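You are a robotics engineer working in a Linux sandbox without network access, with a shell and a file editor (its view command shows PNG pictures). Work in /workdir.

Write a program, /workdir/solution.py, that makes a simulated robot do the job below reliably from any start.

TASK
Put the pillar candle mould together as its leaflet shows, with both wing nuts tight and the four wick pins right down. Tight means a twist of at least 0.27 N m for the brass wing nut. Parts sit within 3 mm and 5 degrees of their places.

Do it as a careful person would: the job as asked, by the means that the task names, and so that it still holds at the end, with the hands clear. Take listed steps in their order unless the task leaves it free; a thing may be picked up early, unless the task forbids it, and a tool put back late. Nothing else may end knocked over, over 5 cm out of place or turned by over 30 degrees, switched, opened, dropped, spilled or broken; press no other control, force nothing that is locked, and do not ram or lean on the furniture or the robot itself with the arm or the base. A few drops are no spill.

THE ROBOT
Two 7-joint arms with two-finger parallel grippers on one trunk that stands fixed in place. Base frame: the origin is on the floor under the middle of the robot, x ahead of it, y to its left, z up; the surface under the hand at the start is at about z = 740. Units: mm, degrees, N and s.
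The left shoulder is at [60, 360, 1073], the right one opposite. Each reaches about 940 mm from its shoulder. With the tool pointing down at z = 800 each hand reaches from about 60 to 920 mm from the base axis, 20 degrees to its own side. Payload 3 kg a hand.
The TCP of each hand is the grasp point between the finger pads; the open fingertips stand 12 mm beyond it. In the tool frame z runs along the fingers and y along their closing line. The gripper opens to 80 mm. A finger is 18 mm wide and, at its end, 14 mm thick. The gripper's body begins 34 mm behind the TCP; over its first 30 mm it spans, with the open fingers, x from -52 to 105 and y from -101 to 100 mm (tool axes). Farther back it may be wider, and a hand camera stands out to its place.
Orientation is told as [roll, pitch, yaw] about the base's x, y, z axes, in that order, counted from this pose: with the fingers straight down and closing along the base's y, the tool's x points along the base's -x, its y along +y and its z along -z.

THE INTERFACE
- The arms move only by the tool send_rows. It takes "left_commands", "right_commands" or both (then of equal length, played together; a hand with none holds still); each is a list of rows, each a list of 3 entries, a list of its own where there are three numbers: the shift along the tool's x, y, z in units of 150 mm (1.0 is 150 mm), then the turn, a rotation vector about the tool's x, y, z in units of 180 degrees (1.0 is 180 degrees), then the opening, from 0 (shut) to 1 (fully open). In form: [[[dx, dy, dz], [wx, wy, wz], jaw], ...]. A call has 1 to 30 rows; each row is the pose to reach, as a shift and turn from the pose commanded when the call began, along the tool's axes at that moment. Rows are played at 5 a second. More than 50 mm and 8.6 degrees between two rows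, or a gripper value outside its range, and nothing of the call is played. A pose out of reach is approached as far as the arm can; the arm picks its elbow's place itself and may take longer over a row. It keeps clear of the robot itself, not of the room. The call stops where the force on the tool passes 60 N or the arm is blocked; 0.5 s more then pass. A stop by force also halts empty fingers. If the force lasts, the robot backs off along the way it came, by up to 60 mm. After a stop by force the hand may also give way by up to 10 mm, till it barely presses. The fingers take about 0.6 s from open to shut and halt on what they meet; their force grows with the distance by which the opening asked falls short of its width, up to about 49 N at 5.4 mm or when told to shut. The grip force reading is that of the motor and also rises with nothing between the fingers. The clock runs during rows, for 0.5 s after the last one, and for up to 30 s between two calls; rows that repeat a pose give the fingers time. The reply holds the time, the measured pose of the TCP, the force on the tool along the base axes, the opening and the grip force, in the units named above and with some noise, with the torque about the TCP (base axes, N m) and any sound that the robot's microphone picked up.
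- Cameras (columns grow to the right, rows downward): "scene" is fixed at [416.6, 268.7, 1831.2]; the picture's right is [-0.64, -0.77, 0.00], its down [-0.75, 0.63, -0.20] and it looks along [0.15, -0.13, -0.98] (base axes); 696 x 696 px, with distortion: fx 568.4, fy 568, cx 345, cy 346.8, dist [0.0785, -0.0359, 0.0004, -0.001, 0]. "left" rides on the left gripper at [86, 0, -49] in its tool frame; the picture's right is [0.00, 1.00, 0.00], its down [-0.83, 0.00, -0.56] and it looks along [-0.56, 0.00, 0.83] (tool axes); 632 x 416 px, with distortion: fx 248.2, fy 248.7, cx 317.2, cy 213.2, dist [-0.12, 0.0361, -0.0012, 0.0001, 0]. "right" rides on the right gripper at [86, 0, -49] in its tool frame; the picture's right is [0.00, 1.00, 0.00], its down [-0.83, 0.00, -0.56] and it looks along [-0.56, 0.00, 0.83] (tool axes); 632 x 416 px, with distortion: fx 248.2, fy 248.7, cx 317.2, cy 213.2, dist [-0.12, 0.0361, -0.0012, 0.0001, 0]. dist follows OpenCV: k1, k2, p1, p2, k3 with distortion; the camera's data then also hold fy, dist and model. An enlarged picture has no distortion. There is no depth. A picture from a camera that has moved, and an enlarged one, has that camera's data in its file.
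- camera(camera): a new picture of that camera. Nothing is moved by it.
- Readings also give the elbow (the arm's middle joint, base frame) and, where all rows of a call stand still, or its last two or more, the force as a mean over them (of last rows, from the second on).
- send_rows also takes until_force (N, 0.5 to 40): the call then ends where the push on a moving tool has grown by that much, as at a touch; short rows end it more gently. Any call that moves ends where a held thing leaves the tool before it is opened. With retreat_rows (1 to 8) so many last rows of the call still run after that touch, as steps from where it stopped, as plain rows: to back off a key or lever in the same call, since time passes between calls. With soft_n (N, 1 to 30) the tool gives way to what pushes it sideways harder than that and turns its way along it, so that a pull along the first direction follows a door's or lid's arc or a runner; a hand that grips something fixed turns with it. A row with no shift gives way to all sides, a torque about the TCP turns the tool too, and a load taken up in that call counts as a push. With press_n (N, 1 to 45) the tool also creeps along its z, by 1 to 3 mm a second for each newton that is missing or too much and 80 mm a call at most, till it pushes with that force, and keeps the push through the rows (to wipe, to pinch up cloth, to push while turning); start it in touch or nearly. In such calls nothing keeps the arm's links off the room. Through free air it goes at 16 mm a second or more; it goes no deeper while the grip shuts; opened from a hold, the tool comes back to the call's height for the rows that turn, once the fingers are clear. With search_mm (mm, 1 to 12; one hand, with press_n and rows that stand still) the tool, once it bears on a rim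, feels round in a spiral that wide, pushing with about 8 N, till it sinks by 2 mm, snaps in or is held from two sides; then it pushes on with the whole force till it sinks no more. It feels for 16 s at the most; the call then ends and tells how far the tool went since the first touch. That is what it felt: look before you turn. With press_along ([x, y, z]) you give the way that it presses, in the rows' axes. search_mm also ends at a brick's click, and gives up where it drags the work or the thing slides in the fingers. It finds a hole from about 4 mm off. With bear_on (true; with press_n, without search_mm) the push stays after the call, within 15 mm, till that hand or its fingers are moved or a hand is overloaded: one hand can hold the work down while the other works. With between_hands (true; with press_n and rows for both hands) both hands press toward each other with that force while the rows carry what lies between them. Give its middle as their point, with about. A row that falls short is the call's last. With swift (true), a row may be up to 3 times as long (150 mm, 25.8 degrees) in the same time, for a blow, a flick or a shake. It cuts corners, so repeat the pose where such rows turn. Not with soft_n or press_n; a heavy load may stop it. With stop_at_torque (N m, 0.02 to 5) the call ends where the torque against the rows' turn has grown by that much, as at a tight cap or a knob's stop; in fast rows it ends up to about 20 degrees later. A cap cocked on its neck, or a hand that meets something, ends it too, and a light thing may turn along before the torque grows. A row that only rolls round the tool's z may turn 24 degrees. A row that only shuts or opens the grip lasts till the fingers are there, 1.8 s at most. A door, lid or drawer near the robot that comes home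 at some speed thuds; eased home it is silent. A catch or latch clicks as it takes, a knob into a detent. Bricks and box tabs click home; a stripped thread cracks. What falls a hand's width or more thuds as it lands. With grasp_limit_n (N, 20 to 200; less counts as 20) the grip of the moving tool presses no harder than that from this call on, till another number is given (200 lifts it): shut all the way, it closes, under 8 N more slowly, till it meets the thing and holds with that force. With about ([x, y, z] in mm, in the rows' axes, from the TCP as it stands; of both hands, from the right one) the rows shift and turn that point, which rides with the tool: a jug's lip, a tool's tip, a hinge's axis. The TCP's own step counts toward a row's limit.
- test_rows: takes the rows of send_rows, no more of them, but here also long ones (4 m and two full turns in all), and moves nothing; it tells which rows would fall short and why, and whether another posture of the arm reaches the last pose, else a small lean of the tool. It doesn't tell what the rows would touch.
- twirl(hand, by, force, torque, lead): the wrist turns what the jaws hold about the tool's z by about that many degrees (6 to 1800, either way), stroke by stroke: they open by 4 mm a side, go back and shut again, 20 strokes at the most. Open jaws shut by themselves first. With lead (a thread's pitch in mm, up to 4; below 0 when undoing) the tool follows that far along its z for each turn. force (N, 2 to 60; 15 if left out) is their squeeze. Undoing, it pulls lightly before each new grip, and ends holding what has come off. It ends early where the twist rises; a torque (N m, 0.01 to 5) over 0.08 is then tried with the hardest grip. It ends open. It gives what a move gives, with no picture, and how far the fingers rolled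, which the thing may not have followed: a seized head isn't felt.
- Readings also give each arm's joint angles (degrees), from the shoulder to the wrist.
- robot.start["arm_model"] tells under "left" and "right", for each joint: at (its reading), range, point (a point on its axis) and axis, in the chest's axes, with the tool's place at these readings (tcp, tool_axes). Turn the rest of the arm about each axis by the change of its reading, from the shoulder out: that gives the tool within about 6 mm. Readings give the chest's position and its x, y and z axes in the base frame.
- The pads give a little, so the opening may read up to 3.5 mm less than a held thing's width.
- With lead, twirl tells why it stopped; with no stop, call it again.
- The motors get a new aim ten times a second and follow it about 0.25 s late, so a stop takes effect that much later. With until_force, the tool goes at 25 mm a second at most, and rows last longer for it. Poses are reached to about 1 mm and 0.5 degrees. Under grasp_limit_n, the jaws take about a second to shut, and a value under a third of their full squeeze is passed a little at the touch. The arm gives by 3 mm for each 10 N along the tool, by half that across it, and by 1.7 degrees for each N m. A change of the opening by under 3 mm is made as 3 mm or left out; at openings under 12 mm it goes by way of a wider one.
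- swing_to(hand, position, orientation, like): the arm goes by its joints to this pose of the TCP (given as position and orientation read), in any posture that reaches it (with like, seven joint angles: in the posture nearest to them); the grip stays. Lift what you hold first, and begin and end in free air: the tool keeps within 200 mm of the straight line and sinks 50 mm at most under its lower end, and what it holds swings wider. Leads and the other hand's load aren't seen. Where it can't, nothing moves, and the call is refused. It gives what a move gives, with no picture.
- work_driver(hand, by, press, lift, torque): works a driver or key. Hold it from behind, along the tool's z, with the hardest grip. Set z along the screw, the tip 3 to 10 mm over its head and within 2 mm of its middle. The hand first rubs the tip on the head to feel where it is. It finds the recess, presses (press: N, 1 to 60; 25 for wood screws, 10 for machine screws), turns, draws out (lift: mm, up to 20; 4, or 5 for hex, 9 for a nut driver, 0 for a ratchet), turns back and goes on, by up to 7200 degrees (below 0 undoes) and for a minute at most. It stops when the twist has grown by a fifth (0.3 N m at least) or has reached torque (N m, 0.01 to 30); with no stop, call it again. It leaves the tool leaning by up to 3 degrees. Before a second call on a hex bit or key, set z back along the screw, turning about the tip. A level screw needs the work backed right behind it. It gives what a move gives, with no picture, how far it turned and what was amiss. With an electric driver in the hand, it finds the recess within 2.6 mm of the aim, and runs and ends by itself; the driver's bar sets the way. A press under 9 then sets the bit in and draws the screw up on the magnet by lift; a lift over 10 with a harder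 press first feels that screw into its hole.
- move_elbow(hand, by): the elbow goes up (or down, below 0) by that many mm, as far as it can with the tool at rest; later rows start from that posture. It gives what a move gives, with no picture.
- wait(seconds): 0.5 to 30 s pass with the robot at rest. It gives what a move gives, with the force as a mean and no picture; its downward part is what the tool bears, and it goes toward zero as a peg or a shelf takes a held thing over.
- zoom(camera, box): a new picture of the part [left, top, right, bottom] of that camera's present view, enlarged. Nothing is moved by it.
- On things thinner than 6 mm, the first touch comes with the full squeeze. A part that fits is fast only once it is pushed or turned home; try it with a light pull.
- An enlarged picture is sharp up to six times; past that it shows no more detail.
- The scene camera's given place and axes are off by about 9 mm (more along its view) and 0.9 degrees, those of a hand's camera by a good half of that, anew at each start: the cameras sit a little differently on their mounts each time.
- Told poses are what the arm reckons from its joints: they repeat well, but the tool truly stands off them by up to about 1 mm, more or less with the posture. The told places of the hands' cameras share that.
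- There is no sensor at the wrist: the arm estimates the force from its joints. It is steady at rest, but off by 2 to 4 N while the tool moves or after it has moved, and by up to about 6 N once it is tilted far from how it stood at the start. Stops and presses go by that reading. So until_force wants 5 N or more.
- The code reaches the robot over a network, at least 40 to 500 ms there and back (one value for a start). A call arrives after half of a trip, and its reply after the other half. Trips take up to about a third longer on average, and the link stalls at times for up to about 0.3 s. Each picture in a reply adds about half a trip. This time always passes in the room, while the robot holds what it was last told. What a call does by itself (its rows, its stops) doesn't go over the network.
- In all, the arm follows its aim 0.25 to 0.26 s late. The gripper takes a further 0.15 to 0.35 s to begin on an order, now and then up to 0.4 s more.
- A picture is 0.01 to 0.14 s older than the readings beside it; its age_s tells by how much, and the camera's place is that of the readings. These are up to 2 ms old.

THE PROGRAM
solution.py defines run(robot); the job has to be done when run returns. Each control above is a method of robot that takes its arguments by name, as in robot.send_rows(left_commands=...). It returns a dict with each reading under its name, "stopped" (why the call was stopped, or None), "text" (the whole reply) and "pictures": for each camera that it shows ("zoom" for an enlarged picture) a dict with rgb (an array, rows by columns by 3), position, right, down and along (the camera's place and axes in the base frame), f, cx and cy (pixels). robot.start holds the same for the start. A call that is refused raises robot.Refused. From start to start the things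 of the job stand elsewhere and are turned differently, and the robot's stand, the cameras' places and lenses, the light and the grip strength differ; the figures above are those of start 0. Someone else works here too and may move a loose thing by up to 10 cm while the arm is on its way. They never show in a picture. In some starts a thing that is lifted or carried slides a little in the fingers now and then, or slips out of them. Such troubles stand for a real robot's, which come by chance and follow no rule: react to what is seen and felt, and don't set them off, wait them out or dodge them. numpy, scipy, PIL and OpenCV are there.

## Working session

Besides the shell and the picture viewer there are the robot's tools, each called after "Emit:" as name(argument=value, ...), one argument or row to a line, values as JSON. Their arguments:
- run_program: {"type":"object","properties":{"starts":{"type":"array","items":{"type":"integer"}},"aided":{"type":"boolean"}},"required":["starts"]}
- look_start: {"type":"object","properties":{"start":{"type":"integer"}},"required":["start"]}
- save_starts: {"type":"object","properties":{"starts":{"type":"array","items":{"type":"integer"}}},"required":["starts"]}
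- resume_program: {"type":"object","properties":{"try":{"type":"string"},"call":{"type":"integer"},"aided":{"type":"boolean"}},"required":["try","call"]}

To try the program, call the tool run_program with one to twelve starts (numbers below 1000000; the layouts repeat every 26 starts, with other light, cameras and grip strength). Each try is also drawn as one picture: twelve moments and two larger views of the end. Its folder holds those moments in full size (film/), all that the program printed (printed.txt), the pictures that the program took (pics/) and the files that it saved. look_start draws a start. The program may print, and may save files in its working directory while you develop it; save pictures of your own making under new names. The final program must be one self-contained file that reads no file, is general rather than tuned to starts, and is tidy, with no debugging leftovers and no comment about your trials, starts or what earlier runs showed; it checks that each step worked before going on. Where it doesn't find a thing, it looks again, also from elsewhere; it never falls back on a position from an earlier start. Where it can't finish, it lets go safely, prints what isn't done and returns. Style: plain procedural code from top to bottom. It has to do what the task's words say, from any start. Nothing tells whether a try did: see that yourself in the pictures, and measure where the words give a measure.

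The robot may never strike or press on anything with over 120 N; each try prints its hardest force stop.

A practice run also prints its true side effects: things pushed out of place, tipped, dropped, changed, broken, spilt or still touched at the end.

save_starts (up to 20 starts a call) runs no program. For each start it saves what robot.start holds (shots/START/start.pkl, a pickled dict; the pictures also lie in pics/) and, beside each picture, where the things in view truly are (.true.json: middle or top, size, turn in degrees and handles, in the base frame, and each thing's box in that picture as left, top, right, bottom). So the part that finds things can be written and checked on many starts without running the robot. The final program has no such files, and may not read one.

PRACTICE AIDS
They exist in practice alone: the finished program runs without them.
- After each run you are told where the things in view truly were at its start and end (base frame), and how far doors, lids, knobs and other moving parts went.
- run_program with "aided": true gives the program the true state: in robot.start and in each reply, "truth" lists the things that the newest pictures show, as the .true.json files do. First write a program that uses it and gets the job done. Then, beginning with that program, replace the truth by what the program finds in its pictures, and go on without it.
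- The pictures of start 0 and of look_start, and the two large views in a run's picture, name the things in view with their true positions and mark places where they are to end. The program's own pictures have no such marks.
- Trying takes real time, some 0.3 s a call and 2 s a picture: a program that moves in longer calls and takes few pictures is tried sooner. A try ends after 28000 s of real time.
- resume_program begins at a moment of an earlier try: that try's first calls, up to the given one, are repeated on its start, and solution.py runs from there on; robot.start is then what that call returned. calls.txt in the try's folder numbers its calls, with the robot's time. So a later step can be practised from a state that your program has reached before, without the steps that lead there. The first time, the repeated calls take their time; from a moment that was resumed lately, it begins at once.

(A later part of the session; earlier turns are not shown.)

```bash
cd /workdir/dev; wc -l p*.py x_*.py; cat mk.sh; ls /workdir/runs | tail -12; nproc; df -h /workdir | tail -1
```

```text
  287 p1_core.py
  237 p2_vision.py
   76 p3_find.py
  199 p4_plan.py
  132 p5_survey.py
  368 p6_handle.py
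  287 p7_build.py
  137 p8_main.py
   40 plan.py
   54 x_drop.py
   92 x_hook.py
   38 x_p.py
   54 x_run.py
   13 x_run_plugs.py
   17 x_survey.py
 2031 total
#!/bin/sh
cd /workdir/dev; cat p[0-9]_*.py "$@" > ../solution.py; python3 -m pyflakes ../solution.py 2>/dev/null | head; python3 -c "import ast;ast.parse(open('/workdir/solution.py').read())"
042_start10
042_start11
042_start13
042_start14
042_start2
042_start3
042_start5
042_start7
043_start7
044_start7
045_start7
046_start7
2
/dev/vda        252G  9.3G   72G  12% /
```

```bash
cd /workdir/dev; cat p1_core.py p2_vision.py
```

```text
"""Puts the pillar candle mould together: plugs, tubes, top plate, wing nuts, pin guides, wick pins.

Lengths are in mm and angles in degrees. A pose is a pair (position, rotation matrix) in the base
frame. The tool's attitude is (yaw, tilt, roll): a positive tilt lifts the hand's camera.
"""
from types import SimpleNamespace

import cv2
import numpy as np
from scipy.optimize import least_squares
from scipy.spatial.transform import Rotation

S = SimpleNamespace()  # what is known of the robot and the table

UP = np.array([0.0, 0.0, 1.0])
SHOULDER = {"left": np.array([60.0, 360.0, 1073.0]), "right": np.array([60.0, -360.0, 1073.0])}
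FULL_STRETCH = 716.0  # from shoulder to wrist
SIDE = {"left": 1, "right": -1}
OTHER = {"left": "right", "right": "left"}
PARK = {"left": np.array([380.0, 520.0, 1100.0]), "right": np.array([380.0, -520.0, 1100.0])}

SEATS = (-81.0, -27.0, 27.0, 81.0)  # along the stand, from its middle
RODS = (-128.0, 128.0)
HOLES = (-63.0, -21.0, 21.0, 63.0)  # along the pin holder
STAND_TOP, ROD_TOP, PLATE_ON_REST = 16.0, 113.0, 20.0  # above the table
TUBE_HEIGHT, PLATE_THICK = 70.0, 8.0
PIN_LENGTH, PIN_IN_HOLDER, HOLDER_TOP = 116.0, 5.0, 40.0
THREAD_PITCH = 1.25
NUT_OPENING, WING_PLAY = 26.0, 48.0  # fingers set squarely beside the wings of a nut turn so far before they touch
TIGHT, TIGHT_ENOUGH = 0.6, 0.42  # N m: the aim, and the least twist that a nut has to bear at rest
TIP = 12.0  # from the TCP to the finger tips
GRIP_HEIGHT = {"plug": 18.5, "tube": 58.0, "plate": 13.0, "nut": 15.0, "guide": 19.5, "pin": 114.0}  # TCP over foot
WIDTH = {"plug": 46.0, "tube": 43.0, "plate": 28.0, "nut": 39.0, "guide": 37.5, "pin": 13.0}  # where they are gripped
FALLS_UPRIGHT = {"plug": 48, "tube": 12, "plate": 15, "nut": 36, "guide": 48, "pin": 0}  # let go with less lean than this, a part stands up
LOOKS_NEARER = {"plug": 1.1, "plate": 1.7}  # to the camera, by so much, when held
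KEYED = ("plate", "nut")  # these are gripped along their own x
PLACES = {"plug": SEATS, "tube": SEATS, "plate": (0.0,), "nut": RODS, "guide": SEATS, "pin": SEATS}  # the leaflet's order
HOME = {"plug": 12.0, "tube": 25.0, "plate": 95.0, "nut": 103.0, "guide": 97.4, "pin": 13.0}  # foot over table, in place
ENTRY = {"plug": 4.0, "tube": 9.0, "plate": 18.0, "nut": 10.0, "guide": 6.0, "pin": 99.4}  # how far each part goes in
LATER = {"nut": 8.5, "pin": 22.0}  # these are let go so far short, then screwed or pressed home
HIGHEST = {"plug": 1.0, "tube": 5.0}  # a part that stops higher over its place, or else 3 mm, stands on a rim
HOST = {"tube": "plug", "nut": "plate", "guide": "plate", "pin": "guide"}
FALLEN_AT = {"plug": 23.0, "tube": 25.0, "nut": 6.0, "guide": 17.0, "pin": 7.0}
SEEN_AT = {"plug": 10.0, "tube": TUBE_HEIGHT, "nut": 9.0, "guide": 13.0, "pin": 113.0}  # heights of their tell-tales


class Trouble(Exception):
    """A step went wrong; the message says how."""


# ---------------------------------------------------------------- geometry

def vec(*values):
    return np.array(values, float)


def turn(axes, angles):
    return Rotation.from_euler(axes, angles, degrees=True).as_matrix()


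def wrap(angle, period=360):
    return (angle + period / 2) % period - period / 2


def heading(direction):
    return np.degrees(np.arctan2(direction[1], direction[0]))


def length(v):
    return np.linalg.norm(v, axis=-1)


def frame(attitude):
    return turn("z", attitude[0]) @ np.diag([-1.0, 1.0, -1.0]) @ turn("YX", attitude[1:])


def carry(pose, points):
    return np.asarray(points, float) @ pose[1].T + pose[0]


def chain(first, second):
    return carry(first, second[0]), first[1] @ second[1]


def inverse(pose):
    return -pose[0] @ pose[1], pose[1].T


def upright(position, yaw=0.0):
    return np.array(position, float), turn("z", yaw)


def lean(pose):
    return np.degrees(np.arccos(np.clip(pose[1][2, 2], -1, 1)))


def ring(radius, z, x=0.0):
    a = np.radians(np.arange(0, 360, 6))
    return np.column_stack([x + radius * np.cos(a), radius * np.sin(a), np.full(len(a), z)])


def drum(radius, low, high, x=0.0):
    return np.vstack([ring(radius, low, x), ring(radius, high, x)])


def block(xs, ys, zs):
    return np.array([(x, y, z) for x in xs for y in ys for z in zs], float)


def wing(side):
    rim = [(7.3, 1.4), (13.9, 4.1), (19.8, 14.0), (17.7, 20.7), (12.1, 19.7), (7.5, 11.7)]
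    return np.array([(side * x, y, z) for x, z in rim for y in (-1.8, 1.8)])


def shape_of(solids, marks=(), shades=None):
    """Convex solids, convex marks on their top, and whether each mark is lighter (1) or darker (-1) inside."""
    return SimpleNamespace(solids=list(solids), marks=list(marks), shades=list(shades or [0] * len(marks)))


SHAPES = {  # each has its origin under its middle
    "plug": shape_of([drum(23, 1, 13), np.vstack([drum(18.7, 13, 19.5), ring(16.4, 22)])], [ring(16.2, 22)]),
    "tube": shape_of([drum(21.8, 0, 70)], [ring(21.8, 70), ring(19.1, 69.2)], [1, -1]),
    "guide": shape_of([drum(19.1, 6, 15.1), drum(14.5, 1, 6)], [ring(19.1, 15.1), ring(11.9, 14.5), ring(6, 15.1)]),
    "pin": shape_of([np.vstack([drum(6.85, 101, 114.3), drum(5.8, 99.4, PIN_LENGTH)]), drum(1.85, 3, 99)]),
    "nut": shape_of([drum(7.9, 0, 11), wing(1), wing(-1)]),
    "plate": shape_of([], [block((-142, 142), (-26, 26), (PLATE_THICK,))]
                      + [ring(15.5, PLATE_THICK, x) for x in SEATS]),
    "stand": shape_of([], [block((-147.8, 147.8), (-36.8, 36.8), (STAND_TOP,))]
                      + [ring(3, ROD_TOP, x) for x in RODS] + [ring(24.5, STAND_TOP, x) for x in SEATS]),
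    "leaflet": shape_of([], [np.array([(x, *edge) for x in (-212.0, 212.0) for edge in ((0, 4), (145, 260))])]),
}


# ---------------------------------------------------------------- moving the arms

def reading(hand, name):
    return np.array(S.reply[hand + "_" + name], float)


def tool_pose(hand):
    return reading(hand, "position"), turn("xyz", reading(hand, "orientation")) @ frame((0, 0, 0))


def bearing(hand, position):
    return heading(position - SHOULDER[hand])


def tool_attitude(hand):
    """The measured attitude, with the yaw unwrapped as the wrist joint has it."""
    position, axes = tool_pose(hand)
    rough = bearing(hand, position) + SIDE[hand] * reading(hand, "joint angles")[6]
    yaw = rough + wrap(heading(-axes[:, 0]) - rough)
    tilt, roll, _ = Rotation.from_matrix(frame((yaw, 0, 0)).T @ axes).as_euler("YXZ", degrees=True)
    return vec(yaw, tilt, roll)


def resync(hand):
    S.at[hand], S.att[hand] = reading(hand, "position"), tool_attitude(hand)


def send(hand, rows, **options):
    S.reply = S.robot.send_rows(**{hand + "_commands": rows}, **options)
    return S.reply["stopped"]


def row(shift, rotation, opening):
    return [(np.asarray(shift) / 150).tolist(), (np.asarray(rotation) / 180).tolist(), float(opening) / 80]


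def move(hand, position=None, attitude=None, step=45.0, swing=8.0, rest=1, **options):
    """Goes straight to a pose. Returns why the arm stopped early, or None."""
    goal = S.at[hand] if position is None else np.array(position, float)
    end = S.att[hand] if attitude is None else np.array(attitude, float)
    while True:
        start, begin = S.at[hand], S.att[hand]
        axes = frame(begin)
        count = int(max(1, np.ceil(length(goal - start) / step), np.ceil(length(end - begin) / swing)))
        rows = []
        for k in range(1, min(count, 20) + 1):
            S.at[hand], S.att[hand] = start + (goal - start) * k / count, begin + (end - begin) * k / count
            rotation = Rotation.from_matrix(axes.T @ frame(S.att[hand])).as_rotvec(degrees=True)
            rows.append(row((S.at[hand] - start) @ axes, rotation, S.jaw[hand]))
        stopped = send(hand, rows + rows[-1:] * rest, **options)
        off, askew = reading(hand, "position") - S.at[hand], tool_attitude(hand) - S.att[hand]
        free = reading(hand, "contact_force")[2] < 5
        if stopped or free and (length(off) > 2.5 or length(askew) > 1.5):
            resync(hand)
        elif free:
            S.at[hand], S.att[hand] = S.at[hand] + 0.4 * off, S.att[hand] + 0.4 * askew
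        if not stopped and length(off) > 12:
            stopped = "fell short"
        if stopped or count <= 20:
            return stopped


def set_jaws(hand, opening, **options):
    S.jaw[hand] = opening
    send(hand, [row((0, 0, 0), (0, 0, 0), opening)] * 3, **options)
    return float(reading(hand, "opening"))


def pause(seconds=0.5):
    S.reply = S.robot.wait(seconds=seconds)


# ---------------------------------------------------------------- pictures

def camera_pose(picture):
    axes = np.column_stack([picture["right"], picture["down"], picture["along"]])
    return np.array(picture["position"], float), Rotation.from_matrix(axes).as_matrix()


def nudged(pose, change):
    return chain(pose, (change[:3], Rotation.from_rotvec(change[3:], degrees=True).as_matrix()))


def project(view, points, eye=None):
    x, y, z = carry(inverse(eye or view.eye), np.atleast_2d(points)).T
    x, y = x / np.maximum(z, 5), y / np.maximum(z, 5)
    k1, k2, p1, p2, k3 = view.lens.get("dist", np.zeros(5))
    r2 = np.minimum(x * x + y * y, 9)
    gain = 1 + r2 * (k1 + r2 * (k2 + r2 * k3))
    u = x * gain + 2 * p1 * x * y + p2 * (r2 + 2 * x * x)
    v = y * gain + 2 * p2 * x * y + p1 * (r2 + 2 * y * y)
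    lens = view.lens
    return np.column_stack([lens["f"] * u + lens["cx"], lens.get("fy", lens["f"]) * v + lens["cy"]])


def fingers(opening):
    pieces = [block((-22, 22), np.linspace(-100, 100, 9), (-36, -60))]
    for side in (-1, 1):
        def across(*offsets):
            return [side * (opening / 2 + offset) for offset in offsets]
        pieces.append(block((-9, 9), across(0, 14), (-6, TIP)))
        pieces.append(np.vstack([block((-9, 9), across(7, 14), (-6,)), block((-11, 11), across(8, 26), (-25, -35))]))
    return pieces


def cover(view, pieces, grow):
    """The mask of the pixels that these convex pieces cover, grown by some pixels."""
    mask = np.zeros(view.rgb.shape[:2], np.uint8)
    for piece in pieces:
        cv2.fillConvexPoly(mask, cv2.convexHull(np.int32(project(view, piece).clip(-5000, 5000).round())), 1)
    kernel = np.ones((2 * abs(grow) + 1,) * 2, np.uint8)
    return (cv2.dilate if grow > 0 else cv2.erode)(mask, kernel) > 0


def look(hand, points=None, margin=0.0):
    """A picture from a hand's camera, enlarged to the points and a margin round them if given."""
    if points is None:
        picture = S.robot.camera(camera=hand)["pictures"][hand]
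    else:
        eye = nudged(chain(tool_pose(hand), S.mount[hand]), S.mount_error[hand])
        pixels = project(SimpleNamespace(eye=eye, lens=S.lens[hand]), points)
        size = vec(*S.lens[hand]["rgb"].shape[1::-1])
        scale = S.lens[hand]["f"] / length(np.atleast_2d(points) - eye[0]).min()
        low, high = (pixels.min(0) - margin * scale).clip(0, size), (pixels.max(0) + margin * scale).clip(0, size)
        half = size / 2 * np.clip(max(*(high - low) / size, scale / 4.5), 0.2, 0.98)
        middle = ((low + high) / 2).clip(half, size - half)
        box = [int(round(v)) for v in np.r_[middle - half, middle + half]]
        picture = S.robot.zoom(camera=hand, box=box)["pictures"]["zoom"]
    told = camera_pose(picture)
    view = SimpleNamespace(hand=hand, lens=picture, rgb=picture["rgb"], told=told,
                           eye=nudged(told, S.mount_error[hand]), tool=chain(told, inverse(S.mount[hand])))
    view.soft = cv2.GaussianBlur(np.float32(view.rgb), (0, 0), 0.8)
    own = [carry(view.tool, piece) for piece in fingers(reading(hand, "opening"))]
    view.hidden = cover(view, own, int(picture["f"] / (90 if hand in S.calibrated else 25)))
    return view


def aim(hand, target, distance, attitude):
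    """Where the tool has to be for its camera to face the target from that distance."""
    eye, axes = S.mount[hand]
    return target - frame(attitude) @ (eye + distance * (axes[:, 2] - 0.1 * axes[:, 1]))


def begin(robot):
    S.robot, S.reply, S.table = robot, robot.start, 740.0
    S.at, S.att, S.jaw, S.lens, S.mount, S.mount_error, S.wood = ({} for _ in range(7))
    S.calibrated, S.parts, S.scenery, S.tight = set(), [], [], False
    S.setbacks, S.dice = 0, np.random.default_rng(0)  # after setbacks other ways get a chance
    for hand in SIDE:
        resync(hand)
        S.jaw[hand] = 80.0
        S.lens[hand] = robot.start["pictures"][hand]
        S.mount[hand] = chain(inverse(tool_pose(hand)), camera_pose(S.lens[hand]))
        S.mount_error[hand] = np.zeros(6)


# ---------------------------------------------------------------- fitting shapes to pictures

def outline(view, shape, pose, blockers):
    """Points on the shape's visible edges, in its own frame, their outward normals in the picture and shades."""
    hidden = view.hidden | cover(view, blockers, 3)
    inner = cover(view, [carry(pose, solid) for solid in shape.solids], -2)
    inner |= cover(view, [carry(pose, mark) for mark in shape.marks], 1)
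    points, normals, shades = [], [], []
    for piece, shade in zip(shape.solids + shape.marks, [None] * len(shape.solids) + shape.shades):
        corners = project(view, carry(pose, piece)).clip(-5000, 5000)
        order = cv2.convexHull(np.float32(corners), returnPoints=False).ravel()
        order = np.r_[order, order[0]]
        way = np.r_[0, np.cumsum(length(np.diff(corners[order], axis=0)))]
        stops = np.linspace(0, way[-1], int(np.clip(way[-1] / 6, 14, 140)), endpoint=False) + 1
        here, ahead = (np.column_stack([np.interp(stops + d, way, c) for c in piece[order].T]) for d in (0, 0.5))
        pixels = project(view, carry(pose, here))
        along = project(view, carry(pose, ahead)) - pixels
        keep = (pixels > 4).all(1) & (pixels < vec(*hidden.shape[::-1]) - 5).all(1) & (length(along) > 1e-6)
        u, v = np.int32(pixels[keep].round()).T
        keep[keep] = ~(hidden[v, u] | (inner[v, u] & (shade is None)))
        points.append(here[keep])
        normals.append(along[keep, ::-1] * (1, -1) / length(along[keep])[:, None])
        shades.append(np.full(keep.sum(), shade or 0))
    return np.vstack(points), np.vstack(normals), np.concatenate(shades)


def sample(image, pixels):
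    pixels = np.float32(pixels)
    return cv2.remap(image, pixels[..., 0], pixels[..., 1], cv2.INTER_LINEAR, borderMode=cv2.BORDER_REPLICATE)


def contrast(image, pixels, normals, shades):
    """The strength of an edge across these normals, relative to the brightness there."""
    outside, inside = sample(image, pixels + 0.7 * normals), sample(image, pixels - 0.7 * normals)
    step = inside - outside
    return length(step) / (length(inside + outside) / 2 + 60) * np.where(step[..., 2] * shades >= 0, 1, 0.4)


def best_shift(view, pixels, normals, shades, reach):
    """The shift of an outline, within reach, that lays it best on the picture's edges, and how well it does."""
    step = max(reach / 16, 1.0)
    image = cv2.GaussianBlur(view.soft, (0, 0), 0.6 * step)
    shifts = np.mgrid[-16:17, -16:17].reshape(2, -1).T * step
    shifts = shifts[length(shifts) <= reach]
    votes = np.sqrt(contrast(image, pixels + shifts[:, None], normals * step, shades)).mean(1)
    votes *= 1 - 0.08 * (length(shifts) / reach) ** 2
    return shifts[votes.argmax()], votes.max()


def scale_at(view, points):
    """Pixels to the millimetre."""
    return view.lens["f"] / abs((points.mean(0) - view.eye[0]).dot(view.eye[1][:, 2]))


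def support(views, shape, pose, blockers, reach):
    """How well the pictures' edges bear out a shape within reach of a pose."""
    votes = 0
    for view in views:
        edge, normals, shades = outline(view, shape, pose, blockers)
        if len(edge) >= 10:
            edge = carry(pose, edge)
            votes += best_shift(view, project(view, edge), normals, shades, reach * scale_at(view, edge))[1]
    return votes


def nearest_edges(view, pixels, normals, shades, reach):
    """Where the picture has an edge across each outline point, and whether it has one."""
    steps = np.arange(-reach - 0.5, reach + 0.6, 0.5)
    line = pixels[:, None] + steps[:, None] * normals[:, None]
    along = (normals[:, ::-1] * (1, -1))[:, None]
    strength = sum(contrast(view.soft, line + k * along, normals[:, None], shades[:, None]) for k in (-1.5, 0, 1.5)) / 3
    before, middle, after = strength[:, :-2], strength[:, 1:-1], strength[:, 2:]
    peaks = middle * (middle >= before) * (middle > after) * np.exp(-0.7 * (steps[1:-1] / reach) ** 2)
    best = np.arange(len(pixels)), peaks.argmax(1)
    bend = np.minimum(before[best] - 2 * middle[best] + after[best], -1e-9)
    offset = steps[1:-1][best[1]] + np.clip(0.25 * (before[best] - after[best]) / bend, -0.5, 0.5)
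    edges = pixels + offset[:, None] * normals
    lengthwise = contrast(view.soft, edges[:, None], along, 0)[:, 0]
    return edges, (peaks[best] > 0.016) & (lengthwise < 0.6 * middle[best])


def misfit(match, pose, eye=None):
    view, points, normals, edges = match
    return ((project(view, carry(pose, points), eye) - edges) * normals).sum(1)


def soften(errors, scale):
    return np.sign(errors) * scale * np.sqrt(np.log1p((errors / scale) ** 2))


def fit(views, shape, guess, spread, reach=0.0, blockers=(), axes=np.eye(3)):
    """Fits a shape's pose to the edges in some pictures.

    spread says how far the guess may be off along and about the axes, reach how far to search first.
    Returns the pose, the share of the outline that lies on edges, and the matched edges.
    """
    def posed(change):
        change = change * spread
        return guess[0] + axes @ change[:3], Rotation.from_rotvec(axes @ change[3:], degrees=True).as_matrix() @ guess[1]

    change, spread = np.zeros(6), np.array(spread, float)
    for window in [0] * bool(reach) + [9, 6, 4, 2.5, 2.5]:
        matches, total = [], 0
        for view in views:
            points, normals, shades = outline(view, shape, posed(change), blockers)
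            if len(points) < 10:
                continue
            pixels, total = project(view, carry(posed(change), points)), total + len(points)
            if window:
                edges, found = nearest_edges(view, pixels, normals, shades, window)
            else:
                shift, _ = best_shift(view, pixels, normals, shades, reach * scale_at(view, carry(guess, points)))
                edges, found = pixels + shift, slice(None)
            matches.append((view, points[found], normals[found], edges[found]))
        if total < 10:
            return guess, 0.0, []

        def errors(trial):
            misfits = np.concatenate([misfit(match, posed(trial)) for match in matches])
            return np.r_[soften(misfits, max(window / 4, 0.7) if window else 20) * np.sqrt(100 / total), trial]
        change = least_squares(errors, change, method="lm", x_scale="jac", max_nfev=120).x
    pose = posed(change)
    return pose, sum((abs(misfit(match, pose)) < 1.5).sum() for match in matches) / total, matches


# ---------------------------------------------------------------- searching the table

CELL = 2.0
GRID = np.stack(np.meshgrid(np.arange(248, 1060, CELL), np.arange(-400, 760, CELL), indexing="ij"), -1)


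def from_above(view, height):
    """The picture laid out on a level plane above the table, as log colours, and where it is seen."""
    points = np.dstack([GRID, np.full(GRID.shape[:2], S.table + height)])
    pixels = project(view, points.reshape(-1, 3)).reshape(GRID.shape)
    inside = (pixels > 1).all(2) & (pixels < vec(*view.hidden.shape[::-1]) - 2).all(2)
    inside &= (points - view.eye[0]) @ view.eye[1][:, 2] > 40
    steep = length(GRID - view.eye[0][:2]) < 1.25 * (view.eye[0][2] - S.table - height)
    return np.log(sample(view.soft, pixels) + 12), inside & steep & (sample(np.float32(view.hidden), pixels) == 0)


def hues(view, tone):
    """How much redder, bluer and brighter than the table top these log colours are."""
    r, g, b = np.moveaxis(tone - S.wood[view.hand], -1, 0)
    return r - g, b - (r + g) / 2, (r + g + b) / 3


def ramp(values, low, high):
    return np.float32(np.clip((values - low) / (high - low), 0, 1))


def learn_wood(view):
    tone, seen = from_above(view, 0)
    S.wood[view.hand] = np.median(tone[seen & (GRID[..., 0] < 750) & (abs(GRID[..., 1] - 150) < 300)], axis=0)


def mosaic(views, height, cue):
    """The mean of a colour cue over the pictures that show each place, and where any does."""
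    total, count = 0, 0
    for view in views:
        tone, seen = from_above(view, height)
        total, count = total + seen * cue(*hues(view, tone)), count + seen
    return total / np.maximum(count, 1), count > 0


def on_bench(right=70, left=10):
    """The mask of the places between the tape and the table's left edge, with these margins beyond them."""
    across = (GRID - S.bench[0][:2]) @ S.bench[1][:2, 1]
    return (across > -right) & (across < S.bench_width + left)


def best_match(maps, patterns, yaws, allowed):
    """Where some weighted areas, one set for each map, cover the most, as (score, xy, yaw)."""
    maps = [cv2.resize(np.float32(cue), None, fx=0.5, fy=0.5, interpolation=cv2.INTER_AREA) for cue in maps]
    found = []
    for yaw in yaws:
        u, v = (np.mgrid[-58:59, -58:59].transpose(1, 2, 0) * 2 * CELL @ turn("z", yaw)[:2, :2]).transpose(2, 0, 1)
        kernels = [sum(weight * area / max(area.sum(), 1) for area, weight in areas) for areas in patterns(u, v)]
        score = allowed[::2, ::2] * sum(cv2.filter2D(cue, -1, np.float32(kernel)) for cue, kernel in zip(maps, kernels))
        i, j = np.unravel_index(score.argmax(), score.shape)
        found.append((float(score[i, j]), GRID[2 * i, 2 * j] + CELL / 2, yaw))
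    return max(found, key=lambda match: match[0])


def find_bar(views, kind, top):
    """The best place for the stand, the plate or the leaflet's foot with its top that high, as (score, pose)."""
    half, thick = {"stand": ((148, 37), STAND_TOP), "plate": ((142, 26), PLATE_THICK), "leaflet": ((210, 6), top)}[kind]
    grey, seen = mosaic(views, top, lambda red, blue, bright: ramp(blue - red, 0.12, 0.28) * ramp(bright, -0.7, -0.4))

    def patterns(u, v):
        u, beyond, v = abs(u), (v > 0) & (kind == "leaflet"), abs(v)
        body = (u < half[0]) & (v < half[1])
        holes = (np.hypot(abs(u[..., None] - SEATS).min(2), v) < 13) & (kind == "plate")
        ends, sides = (u < half[0] + 16) & (v < half[1]) & ~body, (u < half[0]) & (v < half[1] + 14) & ~body
        return [[(body & ~holes, 1.0), (ends, -0.3), (sides & ~beyond, -0.7), (holes, -0.5)]]
    yaws, allowed = range(-180, 0, 2), on_bench()
    if kind == "leaflet":  # it faces the robot from behind the stand
        yaws = heading(S.bench[1][:, 0]) + np.arange(-100, -79, 2)
        allowed = on_bench(-280, -280) & (GRID[..., 0] > S.stand[0][0] + 60)
    score, xy, yaw = best_match([np.where(seen, grey, 0.4)], patterns, yaws, allowed)
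    return score, upright([*xy, S.table + top - thick], yaw)


def find_bench(views):
    """The work place: a pose on the tape with x along it, and the width from there to the table's edge."""
    tape, seen = mosaic(views, 0, lambda red, blue, bright: ramp(blue - red, 0.4, 0.7))
    wood, _ = mosaic(views, 0, lambda red, blue, bright: ramp(-abs(blue - red), -0.25, -0.15))

    def profile(cue, yaw):
        bins = np.int32((GRID[seen] - (650, 0)) @ turn("z", yaw)[:2, 1] / 4 + 200.5).clip(0, 449)
        return np.bincount(bins, cue[seen], 450) / np.maximum(np.bincount(bins, minlength=450), 200)

    def stripes(yaw):
        across = np.convolve(profile(tape, yaw), np.ones(3) / 3, "same")
        return (across - np.maximum(np.roll(across, 5), np.roll(across, -5)))[:260]
    yaw = max(np.arange(-25, 25.1, 0.5), key=lambda angle: stripes(angle).max())
    middle = stripes(yaw).argmax()
    bare = profile(wood, yaw)[middle:]
    width = 4 * (np.convolve(bare, np.r_[-np.ones(10), np.ones(10)], "same")[125:].argmax() + 125)
    return upright(vec(650, 0, S.table) + turn("z", yaw)[:, 1] * 4 * (middle - 200), yaw), width


def rods(stand):
    return [carry(stand, drum(4, STAND_TOP, ROD_TOP - 9, x)) for x in RODS]


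def solve_mount(hand, matches, stand, stand_spread):
    """Finds how a camera truly sits on its hand, from the stand's edges in several pictures."""
    def errors(x):
        pose = chain(stand, upright(x[6:9], x[9]))
        misfits = [soften(misfit(m, pose, nudged(m[0].told, x[:6])), 0.8) * np.sqrt(30 / len(m[1])) for m in matches]
        return np.r_[np.concatenate(misfits), x[:6] / vec(5, 5, 8, 0.6, 0.6, 0.6) / 2, x[6:] / stand_spread / 2]
    x = least_squares(errors, np.zeros(10), x_scale="jac").x
    S.mount_error[hand] = x[:6]
    return chain(stand, upright(x[6:9], x[9]))
```

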